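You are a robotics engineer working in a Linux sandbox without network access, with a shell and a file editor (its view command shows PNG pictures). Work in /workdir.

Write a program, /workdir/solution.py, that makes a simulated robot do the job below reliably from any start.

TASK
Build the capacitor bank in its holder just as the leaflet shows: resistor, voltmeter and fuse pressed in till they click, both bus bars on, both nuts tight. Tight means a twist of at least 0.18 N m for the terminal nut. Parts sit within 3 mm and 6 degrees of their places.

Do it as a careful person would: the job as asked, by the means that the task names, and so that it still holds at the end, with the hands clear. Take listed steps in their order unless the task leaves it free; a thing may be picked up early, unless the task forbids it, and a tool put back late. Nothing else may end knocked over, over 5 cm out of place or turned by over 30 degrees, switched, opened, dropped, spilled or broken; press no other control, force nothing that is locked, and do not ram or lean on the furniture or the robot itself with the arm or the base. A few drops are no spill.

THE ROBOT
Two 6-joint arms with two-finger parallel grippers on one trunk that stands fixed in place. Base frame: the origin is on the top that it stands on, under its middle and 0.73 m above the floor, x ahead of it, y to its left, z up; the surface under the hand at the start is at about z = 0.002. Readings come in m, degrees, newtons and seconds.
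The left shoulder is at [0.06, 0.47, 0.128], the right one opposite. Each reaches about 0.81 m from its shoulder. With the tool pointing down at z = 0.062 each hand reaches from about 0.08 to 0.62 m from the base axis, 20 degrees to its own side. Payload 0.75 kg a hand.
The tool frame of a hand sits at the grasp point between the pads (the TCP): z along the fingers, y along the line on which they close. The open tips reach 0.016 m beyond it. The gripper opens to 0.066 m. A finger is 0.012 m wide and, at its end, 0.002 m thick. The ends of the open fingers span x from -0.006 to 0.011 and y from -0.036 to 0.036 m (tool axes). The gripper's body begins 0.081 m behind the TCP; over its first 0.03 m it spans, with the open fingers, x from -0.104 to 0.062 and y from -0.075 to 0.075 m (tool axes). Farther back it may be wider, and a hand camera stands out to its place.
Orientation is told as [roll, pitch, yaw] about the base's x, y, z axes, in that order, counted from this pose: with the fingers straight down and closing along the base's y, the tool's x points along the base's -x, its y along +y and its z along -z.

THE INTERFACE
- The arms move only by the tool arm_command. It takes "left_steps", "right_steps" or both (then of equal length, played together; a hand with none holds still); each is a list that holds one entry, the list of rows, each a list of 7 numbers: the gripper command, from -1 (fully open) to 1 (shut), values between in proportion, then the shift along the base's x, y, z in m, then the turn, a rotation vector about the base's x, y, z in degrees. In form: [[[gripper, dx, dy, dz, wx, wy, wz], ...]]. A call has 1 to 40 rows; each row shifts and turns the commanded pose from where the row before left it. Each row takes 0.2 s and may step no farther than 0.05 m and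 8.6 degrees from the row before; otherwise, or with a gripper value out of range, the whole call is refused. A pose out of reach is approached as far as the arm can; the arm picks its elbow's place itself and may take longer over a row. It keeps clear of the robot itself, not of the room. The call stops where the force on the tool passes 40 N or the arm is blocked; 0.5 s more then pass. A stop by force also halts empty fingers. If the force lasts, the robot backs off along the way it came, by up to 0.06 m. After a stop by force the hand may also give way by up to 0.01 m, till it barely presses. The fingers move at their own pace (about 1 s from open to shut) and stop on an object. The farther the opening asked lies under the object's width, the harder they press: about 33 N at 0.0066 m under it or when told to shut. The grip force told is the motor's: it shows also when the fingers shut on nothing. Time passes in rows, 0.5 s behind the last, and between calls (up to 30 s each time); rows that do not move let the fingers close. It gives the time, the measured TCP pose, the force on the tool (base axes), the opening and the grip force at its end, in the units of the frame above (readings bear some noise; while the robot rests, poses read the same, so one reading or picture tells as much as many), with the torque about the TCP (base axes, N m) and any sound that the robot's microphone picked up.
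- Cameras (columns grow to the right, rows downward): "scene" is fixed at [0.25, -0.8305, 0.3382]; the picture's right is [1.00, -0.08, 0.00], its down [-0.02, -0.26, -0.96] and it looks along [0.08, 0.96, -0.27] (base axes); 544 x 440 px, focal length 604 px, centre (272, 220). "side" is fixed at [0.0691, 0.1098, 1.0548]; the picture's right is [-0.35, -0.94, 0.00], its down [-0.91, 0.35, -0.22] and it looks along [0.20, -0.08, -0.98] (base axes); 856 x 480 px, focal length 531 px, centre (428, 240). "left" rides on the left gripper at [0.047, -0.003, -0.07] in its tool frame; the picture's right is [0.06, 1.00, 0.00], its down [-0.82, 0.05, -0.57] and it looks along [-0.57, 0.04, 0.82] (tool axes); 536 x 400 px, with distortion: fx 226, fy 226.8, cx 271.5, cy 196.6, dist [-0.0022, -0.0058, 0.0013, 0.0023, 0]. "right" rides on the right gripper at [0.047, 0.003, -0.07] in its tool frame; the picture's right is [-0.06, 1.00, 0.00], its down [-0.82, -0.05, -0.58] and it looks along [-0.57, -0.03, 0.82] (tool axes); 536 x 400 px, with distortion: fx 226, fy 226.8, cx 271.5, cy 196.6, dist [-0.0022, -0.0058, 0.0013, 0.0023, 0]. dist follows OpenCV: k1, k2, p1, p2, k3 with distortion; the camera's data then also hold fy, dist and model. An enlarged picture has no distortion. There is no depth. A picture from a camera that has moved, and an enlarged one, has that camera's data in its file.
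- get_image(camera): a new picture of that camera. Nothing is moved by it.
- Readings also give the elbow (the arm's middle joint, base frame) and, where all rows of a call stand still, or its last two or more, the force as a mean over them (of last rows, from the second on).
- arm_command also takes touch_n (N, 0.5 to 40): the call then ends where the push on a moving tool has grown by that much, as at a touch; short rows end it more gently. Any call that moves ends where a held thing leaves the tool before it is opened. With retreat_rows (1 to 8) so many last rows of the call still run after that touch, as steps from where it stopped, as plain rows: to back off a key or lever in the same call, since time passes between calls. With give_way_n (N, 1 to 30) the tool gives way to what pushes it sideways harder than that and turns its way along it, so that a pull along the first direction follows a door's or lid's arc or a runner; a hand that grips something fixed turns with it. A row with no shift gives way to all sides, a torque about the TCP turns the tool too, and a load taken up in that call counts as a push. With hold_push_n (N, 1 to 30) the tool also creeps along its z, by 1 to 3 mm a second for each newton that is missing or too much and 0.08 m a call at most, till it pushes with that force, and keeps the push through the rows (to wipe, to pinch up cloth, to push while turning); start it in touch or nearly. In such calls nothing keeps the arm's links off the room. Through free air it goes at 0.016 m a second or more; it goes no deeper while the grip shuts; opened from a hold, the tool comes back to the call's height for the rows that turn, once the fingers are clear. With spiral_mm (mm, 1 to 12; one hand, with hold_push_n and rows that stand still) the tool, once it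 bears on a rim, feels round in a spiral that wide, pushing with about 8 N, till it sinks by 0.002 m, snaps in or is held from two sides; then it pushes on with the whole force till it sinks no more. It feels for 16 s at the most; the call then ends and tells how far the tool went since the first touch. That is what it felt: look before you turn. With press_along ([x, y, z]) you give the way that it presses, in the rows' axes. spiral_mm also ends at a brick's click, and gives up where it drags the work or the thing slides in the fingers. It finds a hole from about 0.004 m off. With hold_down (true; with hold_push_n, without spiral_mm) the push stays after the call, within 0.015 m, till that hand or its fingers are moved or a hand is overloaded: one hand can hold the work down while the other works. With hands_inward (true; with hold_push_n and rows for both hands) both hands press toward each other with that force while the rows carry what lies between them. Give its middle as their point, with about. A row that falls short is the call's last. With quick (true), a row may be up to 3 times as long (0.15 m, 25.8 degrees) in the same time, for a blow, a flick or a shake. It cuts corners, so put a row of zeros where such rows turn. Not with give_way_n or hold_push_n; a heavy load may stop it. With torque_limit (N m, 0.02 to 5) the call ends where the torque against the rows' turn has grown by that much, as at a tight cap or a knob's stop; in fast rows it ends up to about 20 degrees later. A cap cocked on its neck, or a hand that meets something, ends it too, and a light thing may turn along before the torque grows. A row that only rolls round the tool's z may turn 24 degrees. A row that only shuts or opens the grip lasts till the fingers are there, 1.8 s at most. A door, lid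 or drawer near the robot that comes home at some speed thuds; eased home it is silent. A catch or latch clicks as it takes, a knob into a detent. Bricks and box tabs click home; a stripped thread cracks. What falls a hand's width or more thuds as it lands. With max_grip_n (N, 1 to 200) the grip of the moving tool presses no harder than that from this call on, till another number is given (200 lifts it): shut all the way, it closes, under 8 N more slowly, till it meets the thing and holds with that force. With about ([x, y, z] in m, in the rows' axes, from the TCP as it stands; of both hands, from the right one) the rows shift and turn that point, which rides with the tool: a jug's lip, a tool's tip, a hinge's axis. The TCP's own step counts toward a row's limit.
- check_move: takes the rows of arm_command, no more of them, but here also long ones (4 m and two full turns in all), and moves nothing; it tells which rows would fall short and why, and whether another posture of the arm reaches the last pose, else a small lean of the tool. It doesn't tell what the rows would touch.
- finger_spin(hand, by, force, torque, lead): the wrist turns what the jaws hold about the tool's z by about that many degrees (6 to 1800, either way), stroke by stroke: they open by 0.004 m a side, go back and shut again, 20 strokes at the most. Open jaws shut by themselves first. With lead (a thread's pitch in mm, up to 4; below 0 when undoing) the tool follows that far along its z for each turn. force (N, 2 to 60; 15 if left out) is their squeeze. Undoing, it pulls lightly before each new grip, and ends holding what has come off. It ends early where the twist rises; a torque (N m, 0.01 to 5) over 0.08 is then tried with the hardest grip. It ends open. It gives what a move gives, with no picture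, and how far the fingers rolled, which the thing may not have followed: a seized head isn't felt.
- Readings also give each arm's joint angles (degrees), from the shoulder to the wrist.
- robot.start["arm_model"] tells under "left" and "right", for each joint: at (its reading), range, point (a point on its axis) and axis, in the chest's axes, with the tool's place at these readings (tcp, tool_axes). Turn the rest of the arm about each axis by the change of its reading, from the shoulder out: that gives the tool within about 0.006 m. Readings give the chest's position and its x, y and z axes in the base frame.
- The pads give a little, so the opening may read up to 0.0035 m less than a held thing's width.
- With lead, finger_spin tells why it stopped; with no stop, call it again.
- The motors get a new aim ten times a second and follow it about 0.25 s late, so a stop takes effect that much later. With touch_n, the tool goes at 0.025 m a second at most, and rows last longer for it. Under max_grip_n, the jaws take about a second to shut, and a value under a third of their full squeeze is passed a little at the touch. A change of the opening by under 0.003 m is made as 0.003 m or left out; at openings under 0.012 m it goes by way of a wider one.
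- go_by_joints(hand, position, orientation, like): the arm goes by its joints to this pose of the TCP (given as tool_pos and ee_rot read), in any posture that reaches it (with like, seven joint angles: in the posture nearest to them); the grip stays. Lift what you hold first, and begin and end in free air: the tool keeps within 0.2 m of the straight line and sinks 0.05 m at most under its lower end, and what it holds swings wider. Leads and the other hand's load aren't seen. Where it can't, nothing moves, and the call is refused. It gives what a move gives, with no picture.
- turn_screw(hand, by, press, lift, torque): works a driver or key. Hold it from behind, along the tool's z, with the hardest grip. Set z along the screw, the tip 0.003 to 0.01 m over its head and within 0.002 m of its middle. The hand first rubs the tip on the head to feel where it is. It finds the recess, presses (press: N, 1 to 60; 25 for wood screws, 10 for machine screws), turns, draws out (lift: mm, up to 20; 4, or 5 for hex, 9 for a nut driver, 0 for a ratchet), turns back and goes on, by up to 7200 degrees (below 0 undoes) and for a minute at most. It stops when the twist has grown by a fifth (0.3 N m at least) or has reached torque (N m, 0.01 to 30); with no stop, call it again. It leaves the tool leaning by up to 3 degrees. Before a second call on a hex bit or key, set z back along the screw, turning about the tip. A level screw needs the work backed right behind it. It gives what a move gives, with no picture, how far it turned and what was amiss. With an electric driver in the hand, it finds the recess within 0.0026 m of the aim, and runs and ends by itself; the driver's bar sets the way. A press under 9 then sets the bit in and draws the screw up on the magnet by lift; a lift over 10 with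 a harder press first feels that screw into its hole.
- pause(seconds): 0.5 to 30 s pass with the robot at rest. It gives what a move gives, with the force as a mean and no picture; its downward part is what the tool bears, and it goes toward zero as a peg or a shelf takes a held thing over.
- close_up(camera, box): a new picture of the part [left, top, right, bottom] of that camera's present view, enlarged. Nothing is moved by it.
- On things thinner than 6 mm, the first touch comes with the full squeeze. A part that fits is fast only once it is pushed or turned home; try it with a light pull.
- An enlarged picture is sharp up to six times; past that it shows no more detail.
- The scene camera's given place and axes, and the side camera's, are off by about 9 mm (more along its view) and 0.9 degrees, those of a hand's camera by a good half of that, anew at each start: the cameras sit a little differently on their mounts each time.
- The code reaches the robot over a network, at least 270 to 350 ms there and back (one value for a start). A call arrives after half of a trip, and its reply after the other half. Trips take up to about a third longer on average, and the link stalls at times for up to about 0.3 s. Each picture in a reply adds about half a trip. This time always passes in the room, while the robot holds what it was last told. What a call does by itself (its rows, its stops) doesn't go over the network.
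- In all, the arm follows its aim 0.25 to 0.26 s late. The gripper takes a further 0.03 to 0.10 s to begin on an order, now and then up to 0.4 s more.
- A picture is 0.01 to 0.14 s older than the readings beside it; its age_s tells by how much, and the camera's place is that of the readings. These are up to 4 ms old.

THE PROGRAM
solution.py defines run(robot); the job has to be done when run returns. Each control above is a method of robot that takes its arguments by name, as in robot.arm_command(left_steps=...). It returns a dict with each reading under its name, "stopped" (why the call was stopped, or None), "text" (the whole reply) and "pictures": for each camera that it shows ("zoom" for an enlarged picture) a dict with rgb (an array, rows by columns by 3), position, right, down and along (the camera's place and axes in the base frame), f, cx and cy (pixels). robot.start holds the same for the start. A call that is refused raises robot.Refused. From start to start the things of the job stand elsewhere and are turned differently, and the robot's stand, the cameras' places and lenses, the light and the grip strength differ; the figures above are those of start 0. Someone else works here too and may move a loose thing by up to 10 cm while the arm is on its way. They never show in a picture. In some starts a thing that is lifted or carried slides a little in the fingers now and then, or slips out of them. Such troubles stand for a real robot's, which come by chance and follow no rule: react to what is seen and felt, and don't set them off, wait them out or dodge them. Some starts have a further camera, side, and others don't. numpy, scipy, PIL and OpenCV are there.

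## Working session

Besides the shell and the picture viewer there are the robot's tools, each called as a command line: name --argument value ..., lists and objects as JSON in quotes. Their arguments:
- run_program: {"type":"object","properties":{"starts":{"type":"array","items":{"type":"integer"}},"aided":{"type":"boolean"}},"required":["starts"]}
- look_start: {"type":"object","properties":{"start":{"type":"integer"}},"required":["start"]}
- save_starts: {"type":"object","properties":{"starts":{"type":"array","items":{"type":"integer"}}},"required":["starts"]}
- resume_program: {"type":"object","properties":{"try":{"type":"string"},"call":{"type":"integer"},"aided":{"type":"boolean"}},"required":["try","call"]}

Start 0 reads:
t: 0.0
left_tool_pos: [0.3463, 0.0657, 0.2463]
left_ee_rot: [0.8, 0.5, -0.3]
left_contact_force: [-1.1, 1.4, -1.1]
left_moment: [-0.05, -0.03, 0.01]
left_grip_width: 0.066
left_finger_force: 0.1
left_joint angles: [54.7, 34.0, 0.0, 36.0, 0.0, 111.0, 54.4]
left_elbow: [0.185, 0.293, 0.343]
right_tool_pos: [0.2937, -0.1964, 0.2894]
right_ee_rot: [-0.4, 0.5, 0.3]
right_contact_force: [0.1, 0.3, -0.8]
right_moment: [-0.01, 0.01, 0.03]
right_grip_width: 0.066
right_finger_force: 0.1
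right_joint angles: [49.4, 1.8, 0.0, 76.1, 0.1, 102.8, 49.1]
right_elbow: [0.1051, -0.418, 0.4261]
chest position: [-0.0001, 0.0001, 0.1279]
chest axes: [[1.0, 0.0004, 0.0], [-0.0004, 1.0, 0.0], [0.0, 0.0, 1.0]]
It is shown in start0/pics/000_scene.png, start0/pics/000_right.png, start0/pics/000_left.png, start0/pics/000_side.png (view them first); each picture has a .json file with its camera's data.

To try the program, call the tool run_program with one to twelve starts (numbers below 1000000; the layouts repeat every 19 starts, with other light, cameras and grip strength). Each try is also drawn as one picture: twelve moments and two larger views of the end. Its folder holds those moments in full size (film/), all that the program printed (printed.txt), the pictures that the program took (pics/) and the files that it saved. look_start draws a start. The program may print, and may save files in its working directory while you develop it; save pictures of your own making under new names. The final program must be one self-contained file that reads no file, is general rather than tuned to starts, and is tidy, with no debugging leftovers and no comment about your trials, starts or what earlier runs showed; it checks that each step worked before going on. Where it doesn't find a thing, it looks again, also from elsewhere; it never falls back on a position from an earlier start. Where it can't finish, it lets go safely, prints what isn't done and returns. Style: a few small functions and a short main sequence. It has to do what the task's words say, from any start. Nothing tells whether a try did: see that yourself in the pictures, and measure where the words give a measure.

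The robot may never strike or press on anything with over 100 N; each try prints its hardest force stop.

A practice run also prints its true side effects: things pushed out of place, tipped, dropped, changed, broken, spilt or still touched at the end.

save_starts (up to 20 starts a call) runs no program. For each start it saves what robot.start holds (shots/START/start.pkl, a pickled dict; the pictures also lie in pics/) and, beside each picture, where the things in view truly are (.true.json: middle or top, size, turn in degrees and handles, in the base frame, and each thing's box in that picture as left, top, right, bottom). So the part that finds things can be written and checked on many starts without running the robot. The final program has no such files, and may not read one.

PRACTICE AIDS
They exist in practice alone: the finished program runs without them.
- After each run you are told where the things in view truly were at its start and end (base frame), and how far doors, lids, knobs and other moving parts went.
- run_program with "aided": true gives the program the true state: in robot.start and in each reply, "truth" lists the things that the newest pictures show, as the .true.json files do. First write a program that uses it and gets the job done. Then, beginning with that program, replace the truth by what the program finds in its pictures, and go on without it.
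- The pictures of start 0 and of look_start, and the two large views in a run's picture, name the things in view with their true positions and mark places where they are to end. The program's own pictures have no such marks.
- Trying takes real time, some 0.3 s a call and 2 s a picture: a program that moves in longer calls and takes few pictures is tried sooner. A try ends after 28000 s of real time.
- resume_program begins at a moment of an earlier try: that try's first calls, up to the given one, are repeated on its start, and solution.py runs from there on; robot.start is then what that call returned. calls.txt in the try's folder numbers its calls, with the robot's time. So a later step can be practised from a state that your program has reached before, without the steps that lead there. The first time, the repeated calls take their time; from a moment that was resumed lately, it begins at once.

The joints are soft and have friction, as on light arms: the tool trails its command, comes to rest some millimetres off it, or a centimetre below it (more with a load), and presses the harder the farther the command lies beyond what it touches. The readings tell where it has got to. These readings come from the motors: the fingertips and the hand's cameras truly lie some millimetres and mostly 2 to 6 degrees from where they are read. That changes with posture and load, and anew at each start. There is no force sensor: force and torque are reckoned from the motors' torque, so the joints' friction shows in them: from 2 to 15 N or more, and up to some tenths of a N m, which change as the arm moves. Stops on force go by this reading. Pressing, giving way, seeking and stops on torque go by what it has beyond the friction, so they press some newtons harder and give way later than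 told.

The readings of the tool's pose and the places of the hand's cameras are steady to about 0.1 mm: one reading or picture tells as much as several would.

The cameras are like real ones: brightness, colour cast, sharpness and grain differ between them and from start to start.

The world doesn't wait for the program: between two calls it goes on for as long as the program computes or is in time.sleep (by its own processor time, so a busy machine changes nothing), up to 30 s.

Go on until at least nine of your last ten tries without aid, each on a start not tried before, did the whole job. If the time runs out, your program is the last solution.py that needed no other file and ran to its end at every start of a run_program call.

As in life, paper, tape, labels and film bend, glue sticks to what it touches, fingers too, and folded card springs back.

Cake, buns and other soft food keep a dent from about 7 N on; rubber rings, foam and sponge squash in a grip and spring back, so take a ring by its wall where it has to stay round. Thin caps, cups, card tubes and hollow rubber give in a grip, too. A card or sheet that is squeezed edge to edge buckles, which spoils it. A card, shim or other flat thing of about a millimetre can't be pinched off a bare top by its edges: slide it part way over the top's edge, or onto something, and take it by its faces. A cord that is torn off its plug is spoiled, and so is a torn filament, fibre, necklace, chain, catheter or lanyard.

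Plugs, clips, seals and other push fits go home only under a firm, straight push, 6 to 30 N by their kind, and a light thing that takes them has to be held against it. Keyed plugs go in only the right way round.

```bash
cd /workdir; ls -laR . | head -50; cat start0/pics/*.json; nproc; free -g; python3 -V
```

```text
.:
total 16
drwxr-xr-x  4 agent agent 4096 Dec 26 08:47 .
drwxr-xr-x 22 root  root  4096 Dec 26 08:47 ..
drwxr-xr-x  2 agent agent 4096 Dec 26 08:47 pics
drwxr-xr-x  3 agent agent 4096 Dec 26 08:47 start0

./pics:
total 8
drwxr-xr-x 2 agent agent 4096 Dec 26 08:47 .
drwxr-xr-x 4 agent agent 4096 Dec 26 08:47 ..

./start0:
total 12
drwxr-xr-x 3 agent agent 4096 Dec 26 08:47 .
drwxr-xr-x 4 agent agent 4096 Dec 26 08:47 ..
drwxr-xr-x 2 agent agent 4096 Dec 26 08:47 pics

./start0/pics:
total 1732
drwxr-xr-x 2 agent agent   4096 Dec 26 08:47 .
drwxr-xr-x 3 agent agent   4096 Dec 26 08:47 ..
-rw-r--r-- 1 agent agent    275 Jan  1  1970 000_left.json
-rw-r--r-- 1 agent agent 342282 Jan  1  1970 000_left.png
-rw-r--r-- 1 agent agent    280 Jan  1  1970 000_right.json
-rw-r--r-- 1 agent agent 308875 Jan  1  1970 000_right.png
-rw-r--r-- 1 agent agent    197 Jan  1  1970 000_scene.json
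-rw-r--r-- 1 agent agent 378415 Jan  1  1970 000_scene.png
-rw-r--r-- 1 agent agent    199 Jan  1  1970 000_side.json
-rw-r--r-- 1 agent agent 710886 Jan  1  1970 000_side.png
{"position": [0.3002, 0.063, 0.3159], "right": [-0.0549, 0.9984, 0.014], "down": [0.8223, 0.0372, 0.5677], "along": [0.5664, 0.0428, -0.8231], "f": 226.0, "cx": 271.5, "cy": 196.6, "fy": 226.8, "dist": [-0.0022, -0.0058, 0.0013, 0.0023, 0], "model": "radial", "age_s": 0.023}{"position": [0.2476, -0.1932, 0.3599], "right": [0.0543, 0.9985, -0.0092], "down": [0.8218, -0.0394, 0.5684], "along": [0.5672, -0.0384, -0.8228], "f": 226.0, "cx": 271.5, "cy": 196.6, "fy": 226.8, "dist": [-0.0022, -0.0058, 0.0013, 0.0023, 0], "model": "radial", "age_s": 0.018}{"position": [0.25, -0.8305, 0.3382], "right": [0.9966, -0.0823, 0.0], "down": [-0.0218, -0.2643, -0.9642], "along": [0.0794, 0.9609, -0.2652], "f": 604.4, "cx": 272.0, "cy": 220.0, "age_s": 0.042}{"position": [0.0691, 0.1098, 1.0548], "right": [-0.3536, -0.9354, 0.0], "down": [-0.9134, 0.3453, -0.2153], "along": [0.2014, -0.0761, -0.9765], "f": 530.6, "cx": 428.0, "cy": 240.0, "age_s": 0.044}2
               total        used        free      shared  buff/cache   available
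Mem:               3           0           3           0           0           3
Swap:              0           0           0
Python 3.13.15
```

View /workdir/start0/pics/000_scene.png

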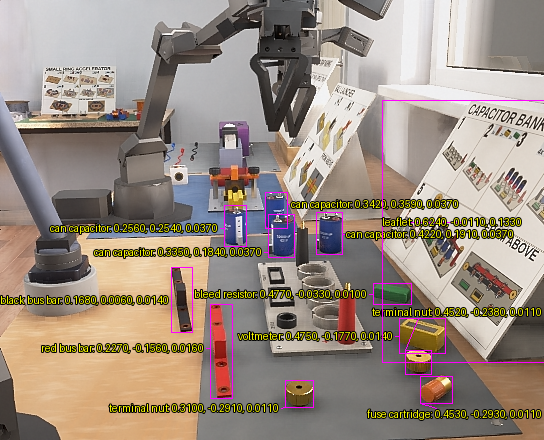

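View /workdir/start0/pics/000_right.png

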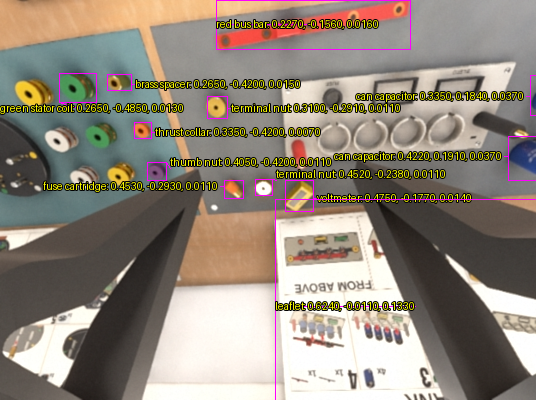

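View /workdir/start0/pics/000_left.png

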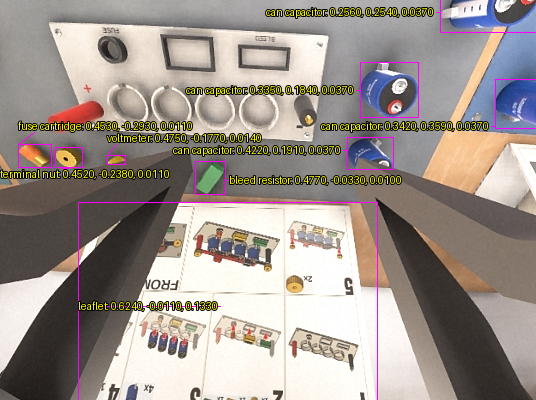

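View /workdir/start0/pics/000_side.png

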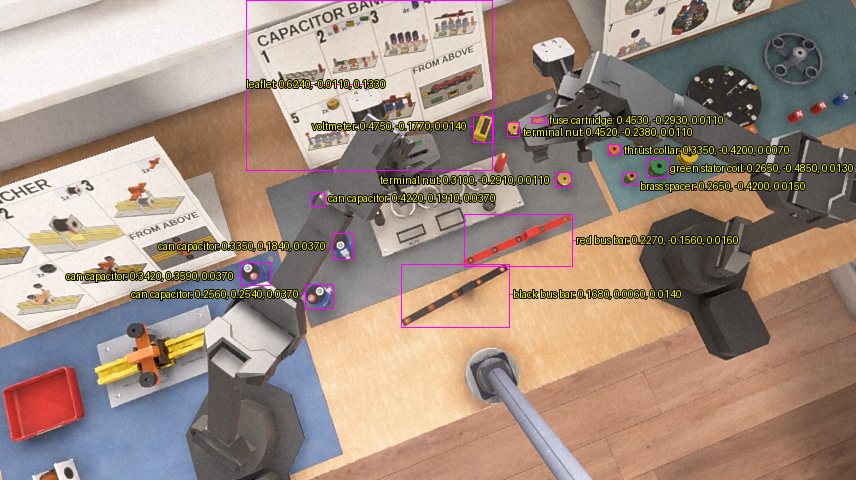

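save_starts --starts '[0,1,2,3,4,5,6,7,8,9,10,11,12,13,14,15,16,17,18]'

```text
shots/0: start.pkl, pics/000_scene.true.json, pics/000_right.true.json, pics/000_left.true.json, pics/000_side.true.json
shots/1: start.pkl, pics/000_scene.true.json, pics/000_right.true.json, pics/000_left.true.json, pics/000_side.true.json
shots/2: start.pkl, pics/000_scene.true.json, pics/000_right.true.json, pics/000_left.true.json, pics/000_side.true.json
shots/3: start.pkl, pics/000_scene.true.json, pics/000_right.true.json, pics/000_left.true.json, pics/000_side.true.json
shots/4: start.pkl, pics/000_scene.true.json, pics/000_right.true.json, pics/000_left.true.json, pics/000_side.true.json
shots/5: start.pkl, pics/000_scene.true.json, pics/000_right.true.json, pics/000_left.true.json, pics/000_side.true.json
shots/6: start.pkl, pics/000_scene.true.json, pics/000_right.true.json, pics/000_left.true.json, pics/000_side.true.json
shots/7: start.pkl, pics/000_scene.true.json, pics/000_right.true.json, pics/000_left.true.json, pics/000_side.true.json
shots/8: start.pkl, pics/000_scene.true.json, pics/000_right.true.json, pics/000_left.true.json, pics/000_side.true.json
shots/9: start.pkl, pics/000_scene.true.json, pics/000_right.true.json, pics/000_left.true.json, pics/000_side.true.json
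shots/10: start.pkl, pics/000_scene.true.json, pics/000_right.true.json, pics/000_left.true.json, pics/000_side.true.json
shots/11: start.pkl, pics/000_scene.true.json, pics/000_right.true.json, pics/000_left.true.json, pics/000_side.true.json
shots/12: start.pkl, pics/000_scene.true.json, pics/000_right.true.json, pics/000_left.true.json, pics/000_side.true.json
shots/13: start.pkl, pics/000_scene.true.json, pics/000_right.true.json, pics/000_left.true.json, pics/000_side.true.json
shots/14: start.pkl, pics/000_scene.true.json, pics/000_right.true.json, pics/000_left.true.json, pics/000_side.true.json
shots/15: start.pkl, pics/000_scene.true.json, pics/000_right.true.json, pics/000_left.true.json, pics/000_side.true.json
shots/16: start.pkl, pics/000_scene.true.json, pics/000_right.true.json, pics/000_left.true.json, pics/000_side.true.json
shots/17: start.pkl, pics/000_scene.true.json, pics/000_right.true.json, pics/000_left.true.json, pics/000_side.true.json
shots/18: start.pkl, pics/000_scene.true.json, pics/000_right.true.json, pics/000_left.true.json, pics/000_side.true.json
```

look_start --start 1

```text
t: 0.0
left_tool_pos: [0.3697, 0.6619, 0.2767]
left_ee_rot: [-0.8, 1.3, 0.3]
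left_contact_force: [0.1, 1.3, -0.1]
left_moment: [0.01, 0.04, 0.01]
left_grip_width: 0.0659
left_finger_force: 0.2
left_joint angles: [-31.7, 2.8, 0.0, 77.2, -0.1, 101.5, -31.5]
left_elbow: [0.1229, 0.5088, 0.4248]
right_tool_pos: [0.2935, -0.1962, 0.2809]
right_ee_rot: [-0.4, 0.6, 0.4]
right_contact_force: [0.3, -1.4, 0.6]
right_moment: [-0.01, 0.01, -0.01]
right_grip_width: 0.0659
right_finger_force: 0.0
right_joint angles: [49.4, 1.4, 0.0, 78.2, 0.2, 101.0, 49.1]
right_elbow: [0.104, -0.4189, 0.427]
chest position: [0.0001, -0.0, 0.1281]
chest axes: [[1.0, 0.0004, 0.0], [-0.0004, 1.0, 0.0], [0.0, 0.0, 1.0]]
pictures: runs/002_start1/pics/000_scene.png, runs/002_start1/pics/000_right.png, runs/002_start1/pics/000_left.png, runs/002_start1/pics/000_side.png
```

```bash
cd /workdir; ls -R shots/0 runs; cat shots/0/pics/000_side.true.json; echo; python3 -c "
import pickle
d=pickle.load(open('shots/0/start.pkl','rb'))
def show(d,i=0):
    for k,v in d.items():
        if isinstance(v,dict):
            print(' '*i,k); show(v,i+2)
        elif hasattr(v,'shape') and v.size>20: print(' '*i,k,v.shape,v.dtype)
        else: print(' '*i,k,repr(v))
show(d)
"; pip list 2>/dev/null
```

```text
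runs:
002_start1

runs/002_start1:
pics

runs/002_start1/pics:
000_left.json
000_left.png
000_right.json
000_right.png
000_scene.json
000_scene.png
000_side.json
000_side.png

shots/0:
pics
start.pkl

shots/0/pics:
000_left.json
000_left.png
000_left.true.json
000_right.json
000_right.png
000_right.true.json
000_scene.json
000_scene.png
000_scene.true.json
000_side.json
000_side.png
000_side.true.json
{"time_s": 0.0, "things": [{"name": "can capacitor", "centre": [0.422, 0.191, 0.037], "size": [0.04, 0.046, 0.07], "yaw": -121.0, "tilt": 0, "foot_top_z": [0.002, 0.073], "box": [311, 192, 324, 207]}, {"name": "can capacitor", "centre": [0.342, 0.359, 0.037], "size": [0.04, 0.046, 0.07], "yaw": 107.0, "tilt": 0, "foot_top_z": [0.002, 0.073], "box": [240, 262, 270, 285]}, {"name": "can capacitor", "centre": [0.256, 0.254, 0.037], "size": [0.04, 0.046, 0.07], "yaw": 20.0, "tilt": 0, "foot_top_z": [0.002, 0.073], "box": [305, 284, 333, 308]}, {"name": "can capacitor", "centre": [0.335, 0.184, 0.037], "size": [0.04, 0.046, 0.07], "yaw": -83.0, "tilt": 0, "foot_top_z": [0.002, 0.073], "box": [332, 233, 353, 259]}, {"name": "red bus bar", "centre": [0.227, -0.156, 0.016], "size": [0.238, 0.015, 0.027], "yaw": -87.0, "tilt": 0, "foot_top_z": [0.002, 0.029], "box": [464, 214, 572, 266]}, {"name": "black bus bar", "centre": [0.168, 0.006, 0.014], "size": [0.238, 0.015, 0.027], "yaw": -82.0, "tilt": 0, "foot_top_z": [0.0, 0.027], "box": [401, 264, 509, 327]}, {"name": "terminal nut", "centre": [0.452, -0.238, 0.011], "size": [0.027, 0.027, 0.018], "yaw": 72.0, "tilt": 0, "foot_top_z": [0.002, 0.02], "box": [507, 122, 519, 136]}, {"name": "terminal nut", "centre": [0.31, -0.291, 0.011], "size": [0.027, 0.027, 0.018], "yaw": 160.0, "tilt": 0, "foot_top_z": [0.002, 0.02], "box": [556, 172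, 571, 187]}, {"name": "voltmeter", "centre": [0.475, -0.177, 0.014], "size": [0.048, 0.026, 0.024], "yaw": 139.0, "tilt": 0, "foot_top_z": [0.002, 0.026], "box": [473, 115, 493, 142]}, {"name": "bleed resistor", "centre": [0.477, -0.033, 0.01], "size": [0.05, 0.015, 0.022], "yaw": 145.0, "tilt": 90, "foot_top_z": [0.002, 0.017]}, {"name": "fuse cartridge", "centre": [0.453, -0.293, 0.011], "size": [0.018, 0.018, 0.032], "yaw": -143.0, "tilt": 90, "foot_top_z": [0.002, 0.02], "box": [531, 117, 545, 123]}, {"name": "leaflet", "centre": [0.624, -0.011, 0.133], "size": [0.42, 0.193, 0.265], "yaw": -88.0, "tilt": 0, "foot_top_z": [0.0, 0.265], "box": [246, 0, 492, 170]}, {"name": "brass spacer", "centre": [0.265, -0.42, 0.015], "size": [0.018, 0.018, 0.026], "yaw": -90.0, "tilt": 0, "foot_top_z": [0.002, 0.028], "box": [623, 172, 636, 184]}, {"name": "thrust collar", "centre": [0.335, -0.42, 0.007], "size": [0.022, 0.022, 0.01], "yaw": -90.0, "tilt": 0, "foot_top_z": [0.002, 0.012], "box": [608, 144, 620, 155]}, {"name": "thumb nut", "centre": [0.405, -0.42, 0.011], "size": [0.027, 0.027, 0.018], "yaw": -90.0, "tilt": 0, "foot_top_z": [0.002, 0.02]}, {"name": "green stator coil", "centre": [0.265, -0.485, 0.013], "size": [0.034, 0.034, 0.022], "yaw": 110.0, "tilt": 0, "foot_top_z": [0.002, 0.024], "box": [647, 158, 668, 177]}]}
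 stopped None
 text 't: 0.0\nleft_tool_pos: [0.3463, 0.0657, 0.2463]\nleft_ee_rot: [0.8, 0.5, -0.3]\nleft_contact_force: [-1.1, 1.4, -1.1]\nleft_moment: [-0.05, -0.03, 0.01]\nleft_grip_width: 0.066\nleft_finger_force: 0.1\nleft_joint angles: [54.7, 34.0, 0.0, 36.0, 0.0, 111.0, 54.4]\nleft_elbow: [0.185, 0.293, 0.343]\nright_tool_pos: [0.2937, -0.1964, 0.2894]\nright_ee_rot: [-0.4, 0.5, 0.3]\nright_contact_force: [0.1, 0.3, -0.8]\nright_moment: [-0.01, 0.01, 0.03]\nright_grip_width: 0.066\nright_finger_force: 0.1\nright_joint angles: [49.4, 1.8, 0.0, 76.1, 0.1, 102.8, 49.1]\nright_elbow: [0.1051, -0.418, 0.4261]\nchest position: [-0.0001, 0.0001, 0.1279]\nchest axes: [[1.0, 0.0004, 0.0], [-0.0004, 1.0, 0.0], [0.0, 0.0, 1.0]]'
 t 0.0
 left_tool_pos [0.3463, 0.0657, 0.2463]
 left_ee_rot [0.8, 0.5, -0.3]
 left_contact_force [-1.1, 1.4, -1.1]
 left_moment [-0.05, -0.03, 0.01]
 left_grip_width 0.066
 left_finger_force 0.1
 left_joint angles [54.7, 34.0, 0.0, 36.0, 0.0, 111.0, 54.4]
 left_elbow [0.185, 0.293, 0.343]
 right_tool_pos [0.2937, -0.1964, 0.2894]
 right_ee_rot [-0.4, 0.5, 0.3]
 right_contact_force [0.1, 0.3, -0.8]
 right_moment [-0.01, 0.01, 0.03]
 right_grip_width 0.066
 right_finger_force 0.1
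 right_joint angles [49.4, 1.8, 0.0, 76.1, 0.1, 102.8, 49.1]
 right_elbow [0.1051, -0.418, 0.4261]
 chest position [-0.0001, 0.0001, 0.1279]
 chest axes [[1.0, 0.0004, 0.0], [-0.0004, 1.0, 0.0], [0.0, 0.0, 1.0]]
 pictures
   scene
     position array([ 0.25  , -0.8305,  0.3382])
     right array([ 0.9966, -0.0823,  0.    ])
     down array([-0.0218, -0.2643, -0.9642])
     along array([ 0.0794,  0.9609, -0.2652])
     f 604.4
     cx 272.0
     cy 220.0
     age_s 0.042
     rgb (440, 544, 3) uint8
   right
     position array([ 0.2476, -0.1932,  0.3599])
     right array([ 0.0543,  0.9985, -0.0092])
     down array([ 0.8218, -0.0394,  0.5684])
     along array([ 0.5672, -0.0384, -0.8228])
     f 226.0
     cx 271.5
     cy 196.6
     fy 226.8
     dist array([-0.0022, -0.0058,  0.0013,  0.0023,  0.    ])
     model 'radial'
     age_s 0.018
     rgb (400, 536, 3) uint8
   left
     position array([0.3002, 0.063 , 0.3159])
     right array([-0.0549,  0.9984,  0.014 ])
     down array([0.8223, 0.0372, 0.5677])
     along array([ 0.5664,  0.0428, -0.8231])
     f 226.0
     cx 271.5
     cy 196.6
     fy 226.8
     dist array([-0.0022, -0.0058,  0.0013,  0.0023,  0.    ])
     model 'radial'
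     age_s 0.023
     rgb (400, 536, 3) uint8
   side
     position array([0.0691, 0.1098, 1.0548])
     right array([-0.3536, -0.9354,  0.    ])
     down array([-0.9134,  0.3453, -0.2153])
     along array([ 0.2014, -0.0761, -0.9765])
     f 530.6
     cx 428.0
     cy 240.0
     age_s 0.044
     rgb (480, 856, 3) uint8
 arm_model
   left
     at [54.71, 34.0, 0.0, 35.98, -0.02, 111.02, 54.36]
     range [[-175.0, 175.0], [-104.0, 70.0], [0.0, 0.0], [2.0, 178.0], [-175.0, 175.0], [-105.0, 126.0], [-175.0, 175.0]]
     point [[0.06, 0.47, -0.048], [0.06, 0.47, 0.0], [0.06, 0.47, 0.0], [0.1854, 0.2928, 0.2154], [0.294, 0.1394, 0.2839], [0.3483, 0.0627, 0.3181], [0.3473, 0.0642, 0.2134]]
     axis [[0.0, 0.0, -1.0], [0.8162, 0.5777, 0.0], [0.0, 0.0, 0.0], [0.8162, 0.5777, 0.0], [-0.5428, 0.7669, -0.3423], [0.8162, 0.5778, 0.0003], [0.0099, -0.0144, 0.9998]]
     slides [False, False, False, False, False, False, False]
     tcp [0.3464, 0.0656, 0.1184]
     tool_axes [[-0.9999, 0.0051, 0.0092], [0.0053, 0.9999, 0.0144], [-0.0091, 0.0144, -0.9999]]
   right
     at [49.44, 1.76, 0.0, 76.11, 0.11, 102.81, 49.13]
     range [[-175.0, 175.0], [-104.0, 70.0], [0.0, 0.0], [2.0, 178.0], [-175.0, 175.0], [-105.0, 126.0], [-175.0, 175.0]]
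     point [[0.06, -0.47, -0.048], [0.06, -0.47, 0.0], [0.06, -0.47, 0.0], [0.1047, -0.4178, 0.2981], [0.2318, -0.2692, 0.3401], [0.2954, -0.195, 0.3611], [0.2945, -0.1958, 0.2564]]
     axis [[0.0, 0.0, 1.0], [-0.7597, 0.6503, 0.0], [0.0, 0.0, 0.0], [-0.7597, 0.6503, 0.0], [0.6357, 0.7427, 0.2102], [-0.76, 0.6499, 0.0019], [-0.0092, -0.0077, -0.9999]]
     slides [False, False, False, False, False, False, False]
     tcp [0.2937, -0.1965, 0.1614]
     tool_axes [[-1.0, -0.0049, 0.0084], [-0.005, 1.0, -0.0077], [-0.0084, -0.0077, -0.9999]]
```

View /workdir/runs/002_start1/pics/000_side.png

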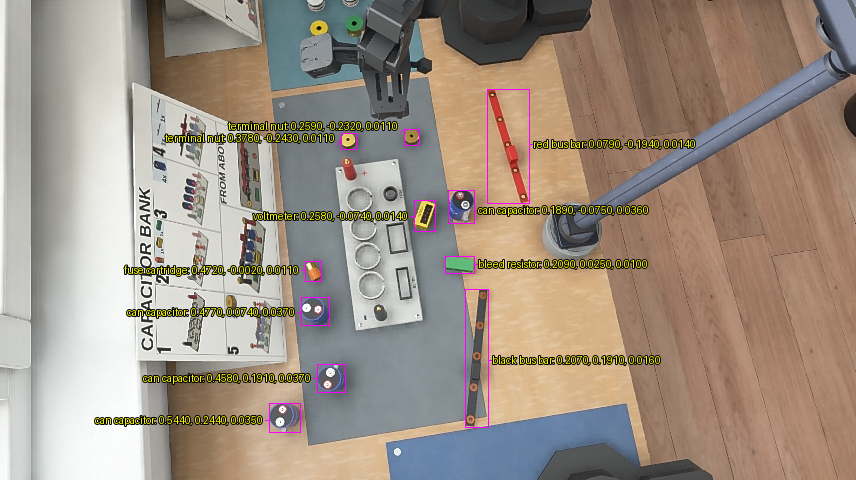

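```bash
cd /workdir; cat > survey.py <<'E'
import json,glob,pickle
for s in range(19):
    th={}
    for f in glob.glob(f'shots/{s}/pics/*.true.json'):
        for t in json.load(open(f))['things']:
            th[(t['name'],tuple(t['centre']))]=t
    d=pickle.load(open(f'shots/{s}/start.pkl','rb'))
    print('== start',s,list(d['pictures']),d['left_tool_pos'],d['right_tool_pos'])
    for k in sorted(th):
        t=th[k]
        if t['name'] in('brass spacer','thrust collar','thumb nut','green stator coil'):continue
        print('   ',t['name'],t['centre'],t['size'],t['yaw'],t['tilt'],{a:b for a,b in t.items() if a not in('name','centre','size','yaw','tilt','foot_top_z','box')})
E
python3 survey.py
```

```text
== start 0 ['scene', 'right', 'left', 'side'] [0.3463, 0.0657, 0.2463] [0.2937, -0.1964, 0.2894]
    black bus bar [0.168, 0.006, 0.014] [0.238, 0.015, 0.027] -82.0 0 {}
    bleed resistor [0.477, -0.033, 0.01] [0.05, 0.015, 0.022] 145.0 90 {}
    can capacitor [0.256, 0.254, 0.037] [0.04, 0.046, 0.07] 20.0 0 {}
    can capacitor [0.335, 0.184, 0.037] [0.04, 0.046, 0.07] -83.0 0 {}
    can capacitor [0.342, 0.359, 0.037] [0.04, 0.046, 0.07] 107.0 0 {}
    can capacitor [0.422, 0.191, 0.037] [0.04, 0.046, 0.07] -121.0 0 {}
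    fuse cartridge [0.453, -0.293, 0.011] [0.018, 0.018, 0.032] -143.0 90 {}
    leaflet [0.624, -0.011, 0.133] [0.42, 0.193, 0.265] -88.0 0 {}
    red bus bar [0.227, -0.156, 0.016] [0.238, 0.015, 0.027] -87.0 0 {}
    terminal nut [0.31, -0.291, 0.011] [0.027, 0.027, 0.018] 160.0 0 {}
    terminal nut [0.452, -0.238, 0.011] [0.027, 0.027, 0.018] 72.0 0 {}
    voltmeter [0.475, -0.177, 0.014] [0.048, 0.026, 0.024] 139.0 0 {}
== start 1 ['scene', 'right', 'left', 'side'] [0.3697, 0.6619, 0.2767] [0.2935, -0.1962, 0.2809]
    black bus bar [0.207, 0.191, 0.016] [0.238, 0.015, 0.027] 74.0 0 {}
    bleed resistor [0.209, 0.025, 0.01] [0.05, 0.015, 0.022] -17.0 90 {}
    burnt coil [0.26, 0.58, 0.035] [0.044, 0.046, 0.046] -90.0 0 {}
    can capacitor [0.189, -0.075, 0.036] [0.04, 0.046, 0.07] -161.0 3 {}
    can capacitor [0.458, 0.191, 0.037] [0.04, 0.046, 0.07] -19.0 0 {}
    can capacitor [0.477, 0.074, 0.037] [0.04, 0.046, 0.07] 73.0 0 {}
    can capacitor [0.544, 0.244, 0.035] [0.04, 0.046, 0.07] 162.0 0 {}
    clamp bridge [0.26, 0.58, 0.072] [0.046, 0.116, 0.026] -90.0 0 {}
    clamp nut [0.214, 0.58, 0.074] [0.027, 0.027, 0.018] -90.0 0 {}
    clamp nut [0.306, 0.58, 0.074] [0.027, 0.027, 0.018] -90.0 0 {}
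    fuse cartridge [0.472, -0.002, 0.011] [0.018, 0.018, 0.032] 109.0 90 {}
    leaflet [0.493, 0.6, 0.133] [0.42, 0.193, 0.265] -90.0 0 {}
    red bus bar [0.079, -0.194, 0.014] [0.238, 0.015, 0.027] 95.0 0 {}
    terminal nut [0.259, -0.232, 0.011] [0.027, 0.027, 0.018] -79.0 0 {}
    terminal nut [0.378, -0.243, 0.011] [0.027, 0.027, 0.018] -77.0 0 {}
    voltmeter [0.258, -0.074, 0.014] [0.048, 0.026, 0.024] 62.0 0 {}
== start 2 ['scene', 'right', 'left', 'side'] [0.3375, 0.102, 0.2468] [0.2845, -0.2097, 0.3171]
    black bus bar [0.231, 0.166, 0.016] [0.238, 0.015, 0.027] 98.0 0 {}
    bleed resistor [0.472, 0.084, 0.01] [0.05, 0.015, 0.022] 120.0 90 {}
    can capacitor [0.113, 0.009, 0.035] [0.04, 0.046, 0.07] 173.0 0 {}
    can capacitor [0.157, 0.135, 0.035] [0.04, 0.046, 0.07] -119.0 0 {}
    can capacitor [0.355, 0.266, 0.037] [0.04, 0.046, 0.07] -54.0 0 {}
    can capacitor [0.559, 0.282, 0.035] [0.04, 0.046, 0.07] 47.0 0 {}
    fuse cartridge [0.402, -0.194, 0.011] [0.018, 0.018, 0.032] 176.0 90 {}
    leaflet [0.625, 0.009, 0.133] [0.42, 0.193, 0.265] -91.0 0 {}
    red bus bar [0.174, -0.162, 0.015] [0.238, 0.015, 0.027] 107.0 1 {}
    terminal nut [0.317, -0.163, 0.011] [0.027, 0.027, 0.018] -119.0 0 {}
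    terminal nut [0.428, -0.141, 0.011] [0.027, 0.027, 0.018] 155.0 0 {}
    voltmeter [0.353, -0.259, 0.014] [0.048, 0.026, 0.024] 171.0 0 {}
== start 3 ['scene', 'right', 'left', 'side'] [0.2878, 0.0213, 0.2464] [0.326, -0.2619, 0.2953]
    black bus bar [0.473, 0.112, 0.016] [0.238, 0.015, 0.027] -84.0 0 {}
    bleed resistor [0.235, -0.029, 0.01] [0.05, 0.015, 0.022] -73.0 90 {}
    can capacitor [0.095, 0.025, 0.035] [0.04, 0.046, 0.07] 18.0 0 {}
    can capacitor [0.307, 0.267, 0.037] [0.04, 0.046, 0.07] -130.0 0 {}
    can capacitor [0.385, 0.211, 0.037] [0.04, 0.046, 0.07] 114.0 0 {}
    can capacitor [0.464, -0.062, 0.037] [0.04, 0.046, 0.07] -163.0 0 {}
    fuse cartridge [0.376, -0.291, 0.011] [0.018, 0.018, 0.032] -164.0 90 {}
    red bus bar [0.453, -0.267, 0.016] [0.238, 0.015, 0.027] 83.0 0 {}
    terminal nut [0.069, -0.17, 0.009] [0.027, 0.027, 0.018] -108.0 0 {}
    terminal nut [0.216, -0.309, 0.011] [0.027, 0.027, 0.018] 130.0 0 {}
    voltmeter [0.202, -0.172, 0.014] [0.048, 0.026, 0.024] -61.0 4 {}
== start 4 ['scene', 'right', 'left', 'side'] [0.3956, 0.4699, 0.244] [0.378, -0.4346, 0.2492]
    black bus bar [0.118, -0.202, 0.014] [0.238, 0.015, 0.027] 123.0 0 {}
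    bleed resistor [0.466, -0.066, 0.01] [0.05, 0.015, 0.022] -26.0 90 {}
    burnt coil [0.26, 0.48, 0.035] [0.044, 0.046, 0.046] -90.0 0 {}
    can capacitor [0.152, 0.126, 0.035] [0.04, 0.046, 0.07] -65.0 0 {}
    can capacitor [0.44, 0.168, 0.037] [0.04, 0.046, 0.07] 146.0 0 {}
    can capacitor [0.445, 0.048, 0.037] [0.04, 0.046, 0.07] 150.0 0 {}
    can capacitor [0.484, -0.155, 0.037] [0.04, 0.046, 0.07] -89.0 0 {}
    clamp bridge [0.26, 0.48, 0.072] [0.046, 0.116, 0.026] -90.0 0 {}
    clamp nut [0.214, 0.48, 0.074] [0.027, 0.027, 0.018] -90.0 0 {}
    clamp nut [0.306, 0.48, 0.074] [0.027, 0.027, 0.018] -90.0 0 {}
    fuse cartridge [0.48, -0.373, 0.011] [0.018, 0.018, 0.032] 177.0 90 {}
    leaflet [0.494, 0.5, 0.133] [0.42, 0.193, 0.265] -90.0 0 {}
    red bus bar [0.252, -0.338, 0.016] [0.238, 0.015, 0.027] 91.0 0 {}
    terminal nut [0.36, -0.315, 0.011] [0.027, 0.027, 0.018] -86.0 0 {}
    terminal nut [0.455, -0.321, 0.011] [0.027, 0.027, 0.018] 178.0 0 {}
    voltmeter [0.47, -0.46, 0.014] [0.048, 0.026, 0.024] 173.0 0 {}
== start 5 ['scene', 'right', 'left', 'side'] [0.3125, 0.1645, 0.2475] [0.3136, -0.1623, 0.2474]
    black bus bar [0.102, 0.116, 0.015] [0.238, 0.015, 0.027] 10.0 1 {}
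    bleed resistor [0.459, -0.033, 0.01] [0.05, 0.015, 0.022] 147.0 90 {}
    can capacitor [0.222, -0.033, 0.037] [0.04, 0.046, 0.07] 80.0 0 {}
    can capacitor [0.308, 0.221, 0.037] [0.04, 0.046, 0.07] 136.0 0 {}
    can capacitor [0.377, 0.302, 0.037] [0.04, 0.046, 0.07] 18.0 0 {}
    can capacitor [0.46, 0.307, 0.037] [0.04, 0.046, 0.07] -47.0 0 {}
    fuse cartridge [0.445, 0.116, 0.011] [0.018, 0.018, 0.032] 69.0 90 {}
    leaflet [0.616, -0.07, 0.133] [0.42, 0.193, 0.265] -92.0 0 {}
    red bus bar [0.119, -0.135, 0.015] [0.238, 0.015, 0.027] 27.0 1 {}
    terminal nut [0.434, -0.308, 0.011] [0.027, 0.027, 0.018] -134.0 0 {}
    terminal nut [0.472, 0.028, 0.011] [0.027, 0.027, 0.018] -104.0 0 {}
    voltmeter [0.276, -0.237, 0.014] [0.048, 0.026, 0.024] 1.0 0 {}
== start 6 ['scene', 'right', 'left', 'side'] [0.3292, 0.125, 0.2471] [0.3102, -0.1688, 0.2479]
    black bus bar [0.119, 0.097, 0.015] [0.238, 0.015, 0.027] -165.0 1 {}
    bleed resistor [0.398, -0.252, 0.01] [0.05, 0.015, 0.022] -180.0 90 {}
    can capacitor [0.13, 0.197, 0.035] [0.04, 0.046, 0.07] 105.0 0 {}
    can capacitor [0.216, 0.277, 0.037] [0.04, 0.046, 0.07] 80.0 0 {}
    can capacitor [0.438, 0.292, 0.037] [0.04, 0.046, 0.07] -121.0 0 {}
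    can capacitor [0.468, 0.039, 0.037] [0.04, 0.046, 0.07] -82.0 0 {}
    fuse cartridge [0.443, -0.186, 0.011] [0.018, 0.018, 0.032] 94.0 90 {}
    leaflet [0.622, -0.022, 0.133] [0.42, 0.193, 0.265] -92.0 0 {}
    red bus bar [0.128, -0.142, 0.015] [0.238, 0.015, 0.027] 130.0 0 {}
    terminal nut [0.24, -0.366, 0.01] [0.027, 0.027, 0.018] -166.0 9 {}
    terminal nut [0.273, -0.017, 0.011] [0.027, 0.027, 0.018] -93.0 0 {}
    voltmeter [0.458, -0.375, 0.014] [0.048, 0.026, 0.024] 70.0 0 {}
== start 7 ['scene', 'right', 'left', 'side'] [0.2991, 0.1887, 0.2837] [0.3361, -0.107, 0.2467]
    black bus bar [0.237, 0.334, 0.016] [0.238, 0.015, 0.027] 131.0 0 {}
    bleed resistor [0.42, -0.174, 0.01] [0.05, 0.015, 0.022] -88.0 90 {}
    can capacitor [0.199, 0.176, 0.037] [0.04, 0.046, 0.07] 108.0 4 {}
    can capacitor [0.407, 0.419, 0.035] [0.04, 0.046, 0.07] 160.0 0 {}
    can capacitor [0.432, 0.32, 0.037] [0.04, 0.046, 0.07] 116.0 0 {}
    can capacitor [0.467, 0.208, 0.037] [0.04, 0.046, 0.07] 101.0 0 {}
    fuse cartridge [0.116, 0.095, 0.009] [0.018, 0.018, 0.032] -137.0 90 {}
    leaflet [0.619, 0.06, 0.133] [0.42, 0.193, 0.265] -90.0 0 {}
    red bus bar [0.176, -0.095, 0.015] [0.238, 0.015, 0.027] 167.0 1 {}
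    terminal nut [0.371, -0.145, 0.011] [0.027, 0.027, 0.018] -17.0 0 {}
    terminal nut [0.462, 0.041, 0.011] [0.027, 0.027, 0.018] 9.0 0 {}
    voltmeter [0.323, -0.229, 0.014] [0.048, 0.026, 0.024] -73.0 0 {}
== start 8 ['scene', 'right', 'left', 'side'] [0.3277, 0.1306, 0.2479] [0.3192, -0.1496, 0.2778]
    black bus bar [0.128, 0.243, 0.014] [0.238, 0.015, 0.027] -95.0 0 {}
    bleed resistor [0.215, 0.03, 0.01] [0.05, 0.015, 0.022] 100.0 90 {}
    can capacitor [0.237, 0.186, 0.037] [0.04, 0.046, 0.07] 55.0 0 {}
    can capacitor [0.414, 0.263, 0.037] [0.04, 0.046, 0.07] 119.0 0 {}
    can capacitor [0.456, 0.079, 0.037] [0.04, 0.046, 0.07] 174.0 0 {}
    can capacitor [0.469, 0.189, 0.037] [0.04, 0.046, 0.07] 0.0 0 {}
    fuse cartridge [0.401, -0.158, 0.011] [0.018, 0.018, 0.032] -106.0 90 {}
    leaflet [0.625, 0.067, 0.133] [0.42, 0.193, 0.265] -89.0 0 {}
    red bus bar [0.155, -0.025, 0.014] [0.238, 0.015, 0.027] -91.0 0 {}
    terminal nut [0.216, -0.083, 0.011] [0.027, 0.027, 0.018] 178.0 0 {}
    terminal nut [0.381, -0.268, 0.01] [0.027, 0.027, 0.018] 114.0 8 {}
    voltmeter [0.481, -0.046, 0.014] [0.048, 0.026, 0.024] -66.0 0 {}
== start 9 ['scene', 'right', 'left', 'side'] [0.281, 0.0619, 0.2763] [0.3115, -0.1663, 0.2859]
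    black bus bar [0.289, 0.182, 0.016] [0.238, 0.015, 0.027] 69.0 0 {}
    bleed resistor [0.465, -0.162, 0.01] [0.05, 0.015, 0.022] 16.0 90 {}
    can capacitor [0.146, 0.192, 0.035] [0.04, 0.046, 0.07] -110.0 0 {}
    can capacitor [0.232, 0.357, 0.037] [0.04, 0.046, 0.07] 140.0 0 {}
    can capacitor [0.396, 0.24, 0.037] [0.04, 0.046, 0.07] -13.0 0 {}
    can capacitor [0.447, 0.143, 0.037] [0.04, 0.046, 0.07] 87.0 0 {}
    fuse cartridge [0.475, -0.075, 0.011] [0.018, 0.018, 0.032] 29.0 90 {}
    leaflet [0.624, -0.042, 0.133] [0.42, 0.193, 0.265] -91.0 0 {}
    red bus bar [0.491, -0.311, 0.016] [0.238, 0.015, 0.027] -3.0 0 {}
    terminal nut [0.16, -0.161, 0.009] [0.027, 0.027, 0.018] -167.0 0 {}
    terminal nut [0.452, -0.001, 0.011] [0.027, 0.027, 0.018] -34.0 0 {}
    voltmeter [0.224, -0.289, 0.014] [0.048, 0.026, 0.024] 157.0 0 {}
== start 10 ['scene', 'right', 'left', 'side'] [0.3112, 0.167, 0.2728] [0.3347, -0.1117, 0.2472]
    black bus bar [0.161, -0.057, 0.014] [0.238, 0.015, 0.027] 75.0 0 {}
    bleed resistor [0.481, -0.221, 0.01] [0.05, 0.015, 0.022] 34.0 90 {}
    can capacitor [0.117, 0.33, 0.035] [0.04, 0.046, 0.07] 8.0 0 {}
    can capacitor [0.132, 0.242, 0.035] [0.04, 0.046, 0.07] 14.0 0 {}
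    can capacitor [0.249, 0.198, 0.037] [0.04, 0.046, 0.07] -117.0 0 {}
    can capacitor [0.33, 0.267, 0.037] [0.04, 0.046, 0.07] -60.0 0 {}
    fuse cartridge [0.267, -0.26, 0.011] [0.018, 0.018, 0.032] -91.0 91 {}
    leaflet [0.622, 0.091, 0.133] [0.42, 0.193, 0.265] -92.0 0 {}
    red bus bar [0.261, -0.026, 0.016] [0.238, 0.015, 0.027] -87.0 0 {}
    terminal nut [0.358, -0.147, 0.011] [0.027, 0.027, 0.018] 82.0 0 {}
    terminal nut [0.459, 0.125, 0.011] [0.027, 0.027, 0.018] 131.0 0 {}
    voltmeter [0.458, -0.093, 0.014] [0.048, 0.026, 0.024] 130.0 0 {}
== start 11 ['scene', 'right', 'left', 'side'] [0.3459, 0.0683, 0.2465] [0.3426, -0.2377, 0.2483]
    black bus bar [0.256, 0.064, 0.016] [0.238, 0.015, 0.027] 91.0 0 {}
    bleed resistor [0.489, -0.29, 0.01] [0.05, 0.015, 0.022] -91.0 90 {}
    can capacitor [0.092, 0.095, 0.035] [0.04, 0.046, 0.07] 114.0 0 {}
    can capacitor [0.333, 0.255, 0.037] [0.04, 0.046, 0.07] -84.0 0 {}
    can capacitor [0.367, 0.169, 0.037] [0.04, 0.046, 0.07] -119.0 0 {}
    can capacitor [0.443, 0.181, 0.037] [0.04, 0.046, 0.07] 138.0 0 {}
    fuse cartridge [0.247, -0.16, 0.011] [0.018, 0.018, 0.032] 67.0 90 {}
    leaflet [0.623, 0.017, 0.133] [0.42, 0.193, 0.265] -89.0 0 {}
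    red bus bar [0.155, -0.083, 0.015] [0.238, 0.015, 0.027] -113.0 0 {}
    terminal nut [0.179, -0.271, 0.009] [0.027, 0.027, 0.018] -5.0 0 {}
    terminal nut [0.448, -0.035, 0.011] [0.027, 0.027, 0.018] 15.0 0 {}
    voltmeter [0.371, -0.252, 0.014] [0.048, 0.026, 0.024] -126.0 0 {}
== start 12 ['scene', 'right', 'left', 'side'] [0.3353, 0.249, 0.2764] [0.3958, -0.4695, 0.2037]
    black bus bar [0.118, 0.127, 0.014] [0.238, 0.015, 0.027] 62.0 0 {}
    bleed resistor [0.387, -0.234, 0.01] [0.05, 0.015, 0.022] 29.0 90 {}
    can capacitor [0.261, 0.17, 0.037] [0.04, 0.046, 0.07] 17.0 0 {}
    can capacitor [0.279, 0.402, 0.037] [0.04, 0.046, 0.07] 5.0 0 {}
    can capacitor [0.381, 0.359, 0.037] [0.04, 0.046, 0.07] -160.0 0 {}
    can capacitor [0.455, 0.384, 0.037] [0.04, 0.046, 0.07] 87.0 0 {}
    fuse cartridge [0.34, -0.15, 0.011] [0.018, 0.018, 0.032] 146.0 90 {}
    red bus bar [0.222, -0.146, 0.016] [0.238, 0.015, 0.027] 99.0 0 {}
    stator base [0.347, -0.59, 0.047] [0.158, 0.173, 0.089] -90.0 0 {}
    terminal nut [0.266, 0.076, 0.011] [0.027, 0.027, 0.018] 8.0 0 {}
    terminal nut [0.461, -0.129, 0.011] [0.027, 0.027, 0.018] -46.0 0 {}
    voltmeter [0.456, 0.068, 0.014] [0.048, 0.026, 0.024] 99.0 0 {}
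    white stator coil [0.335, -0.455, 0.013] [0.034, 0.034, 0.022] 160.0 0 {}
    white stator coil [0.405, -0.455, 0.013] [0.034, 0.034, 0.022] 10.0 0 {}
    yellow stator coil [0.405, -0.385, 0.013] [0.034, 0.034, 0.022] 60.0 0 {}
== start 13 ['scene', 'right', 'left', 'side'] [0.3016, 0.1836, 0.248] [0.3485, -0.0586, 0.2464]
    black bus bar [0.165, 0.226, 0.014] [0.238, 0.015, 0.027] 98.0 0 {}
    bleed resistor [0.196, 0.021, 0.009] [0.05, 0.015, 0.022] 75.0 86 {}
    can capacitor [0.288, 0.357, 0.037] [0.04, 0.046, 0.07] -16.0 0 {}
    can capacitor [0.329, 0.283, 0.037] [0.04, 0.046, 0.07] 116.0 0 {}
    can capacitor [0.413, 0.35, 0.037] [0.04, 0.046, 0.07] 173.0 0 {}
    can capacitor [0.416, 0.274, 0.037] [0.04, 0.046, 0.07] 92.0 0 {}
    fuse cartridge [0.485, -0.09, 0.011] [0.018, 0.018, 0.032] 141.0 90 {}
    leaflet [0.624, 0.038, 0.133] [0.42, 0.193, 0.265] -91.0 0 {}
    red bus bar [0.257, -0.067, 0.016] [0.238, 0.015, 0.027] -83.0 0 {}
    terminal nut [0.142, 0.061, 0.009] [0.027, 0.027, 0.018] -85.0 0 {}
    terminal nut [0.459, -0.197, 0.011] [0.027, 0.027, 0.018] -97.0 0 {}
    voltmeter [0.098, -0.133, 0.012] [0.048, 0.026, 0.024] -80.0 0 {}
== start 14 ['scene', 'right', 'left', 'side'] [0.3234, 0.1414, 0.2478] [0.3318, -0.1189, 0.2473]
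    black bus bar [0.255, 0.216, 0.016] [0.238, 0.015, 0.027] 80.0 0 {}
    bleed resistor [0.47, 0.106, 0.01] [0.05, 0.015, 0.022] 58.0 90 {}
    can capacitor [0.165, 0.368, 0.035] [0.04, 0.046, 0.07] 22.0 0 {}
    can capacitor [0.181, 0.153, 0.035] [0.04, 0.046, 0.07] -69.0 0 {}
    can capacitor [0.333, 0.372, 0.037] [0.04, 0.046, 0.07] -99.0 0 {}
    can capacitor [0.446, 0.264, 0.037] [0.04, 0.046, 0.07] -70.0 0 {}
    fuse cartridge [0.087, -0.051, 0.009] [0.018, 0.018, 0.032] 163.0 90 {}
    leaflet [0.628, 0.076, 0.133] [0.42, 0.193, 0.265] -92.0 0 {}
    red bus bar [0.224, -0.069, 0.016] [0.238, 0.015, 0.027] -100.0 0 {}
    terminal nut [0.432, -0.174, 0.011] [0.027, 0.027, 0.018] -61.0 0 {}
    terminal nut [0.464, -0.048, 0.011] [0.027, 0.027, 0.018] 144.0 0 {}
    voltmeter [0.488, -0.177, 0.014] [0.048, 0.026, 0.024] -86.0 0 {}
== start 15 ['scene', 'right', 'left', 'side'] [0.3491, 0.0536, 0.2462] [0.2686, -0.23, 0.3231]
    black bus bar [0.235, 0.341, 0.016] [0.238, 0.015, 0.027] 169.0 0 {}
    bleed resistor [0.384, -0.229, 0.01] [0.05, 0.015, 0.022] -3.0 90 {}
    can capacitor [0.239, 0.136, 0.037] [0.04, 0.046, 0.07] 46.0 0 {}
    can capacitor [0.466, 0.152, 0.037] [0.04, 0.046, 0.07] 61.0 0 {}
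    can capacitor [0.473, -0.173, 0.037] [0.04, 0.046, 0.07] -63.0 0 {}
    can capacitor [0.557, 0.294, 0.035] [0.04, 0.046, 0.07] 8.0 0 {}
    fuse cartridge [0.265, 0.053, 0.011] [0.018, 0.018, 0.032] -102.0 90 {}
    leaflet [0.627, -0.025, 0.133] [0.42, 0.193, 0.265] -90.0 0 {}
    red bus bar [0.152, -0.236, 0.015] [0.238, 0.015, 0.027] -152.0 1 {}
    terminal nut [0.203, -0.355, 0.01] [0.027, 0.027, 0.018] -43.0 10 {}
    terminal nut [0.376, -0.275, 0.011] [0.027, 0.027, 0.018] -15.0 0 {}
    voltmeter [0.469, 0.061, 0.014] [0.048, 0.026, 0.024] -60.0 0 {}
== start 16 ['scene', 'right', 'left', 'side'] [0.3074, 0.174, 0.2717] [0.3341, -0.113, 0.2468]
    black bus bar [0.251, 0.212, 0.016] [0.238, 0.015, 0.027] 66.0 0 {}
    bleed resistor [0.163, 0.057, 0.008] [0.05, 0.015, 0.022] -152.0 90 {}
    can capacitor [0.08, 0.129, 0.035] [0.04, 0.046, 0.07] 15.0 0 {}
    can capacitor [0.222, 0.372, 0.037] [0.04, 0.046, 0.07] 95.0 0 {}
    can capacitor [0.416, 0.304, 0.037] [0.04, 0.046, 0.07] 115.0 0 {}
    can capacitor [0.456, 0.424, 0.035] [0.04, 0.046, 0.07] -90.0 0 {}
    fuse cartridge [0.558, -0.251, 0.009] [0.018, 0.018, 0.032] 165.0 90 {}
    leaflet [0.619, 0.045, 0.133] [0.42, 0.193, 0.265] -89.0 0 {}
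    red bus bar [0.098, -0.1, 0.014] [0.238, 0.015, 0.027] 104.0 0 {}
    terminal nut [0.302, -0.164, 0.011] [0.027, 0.027, 0.018] -32.0 0 {}
    terminal nut [0.412, -0.229, 0.011] [0.027, 0.027, 0.018] 65.0 0 {}
    voltmeter [0.442, 0.01, 0.014] [0.048, 0.026, 0.024] 29.0 0 {}
== start 17 ['scene', 'right', 'left', 'side'] [0.3083, 0.1727, 0.2481] [0.345, -0.075, 0.2463]
    black bus bar [0.208, 0.188, 0.016] [0.238, 0.015, 0.027] 118.0 2 {}
    bleed resistor [0.47, 0.083, 0.01] [0.05, 0.015, 0.022] -152.0 90 {}
    can capacitor [0.317, 0.44, 0.037] [0.04, 0.046, 0.07] 30.0 0 {}
    can capacitor [0.343, 0.325, 0.037] [0.04, 0.046, 0.07] -104.0 0 {}
    can capacitor [0.435, 0.324, 0.037] [0.04, 0.046, 0.07] -128.0 0 {}
    can capacitor [0.461, 0.229, 0.037] [0.04, 0.046, 0.07] 137.0 0 {}
    fuse cartridge [0.449, -0.058, 0.011] [0.018, 0.018, 0.032] 146.0 90 {}
    leaflet [0.619, 0.021, 0.133] [0.42, 0.193, 0.265] -90.0 0 {}
    red bus bar [0.27, -0.095, 0.016] [0.238, 0.015, 0.027] -78.0 0 {}
    terminal nut [0.183, -0.122, 0.009] [0.027, 0.027, 0.018] 87.0 0 {}
    terminal nut [0.467, -0.104, 0.011] [0.027, 0.027, 0.018] -1.0 0 {}
    voltmeter [0.388, -0.253, 0.014] [0.048, 0.026, 0.024] 12.0 0 {}
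== start 18 ['scene', 'right', 'left', 'side'] [0.2831, 0.0544, 0.2815] [0.3023, -0.1831, 0.2856]
    black bus bar [0.257, 0.01, 0.016] [0.238, 0.015, 0.027] 90.0 0 {}
    bleed resistor [0.443, -0.277, 0.01] [0.05, 0.015, 0.022] 57.0 90 {}
    can capacitor [0.104, 0.078, 0.035] [0.04, 0.046, 0.07] 168.0 0 {}
    can capacitor [0.17, 0.288, 0.036] [0.04, 0.046, 0.07] -164.0 3 {}
    can capacitor [0.357, 0.256, 0.037] [0.04, 0.046, 0.07] -173.0 0 {}
    can capacitor [0.466, 0.194, 0.037] [0.04, 0.046, 0.07] 4.0 0 {}
    fuse cartridge [0.387, -0.354, 0.011] [0.018, 0.018, 0.032] 69.0 90 {}
    leaflet [0.611, -0.041, 0.133] [0.42, 0.193, 0.265] -89.0 0 {}
    red bus bar [0.177, -0.069, 0.014] [0.238, 0.015, 0.027] -96.0 0 {}
    terminal nut [0.459, -0.125, 0.011] [0.027, 0.027, 0.018] -35.0 0 {}
    terminal nut [0.462, -0.188, 0.011] [0.027, 0.027, 0.018] 148.0 0 {}
    voltmeter [0.237, -0.207, 0.014] [0.048, 0.026, 0.024] 105.0 0 {}
```

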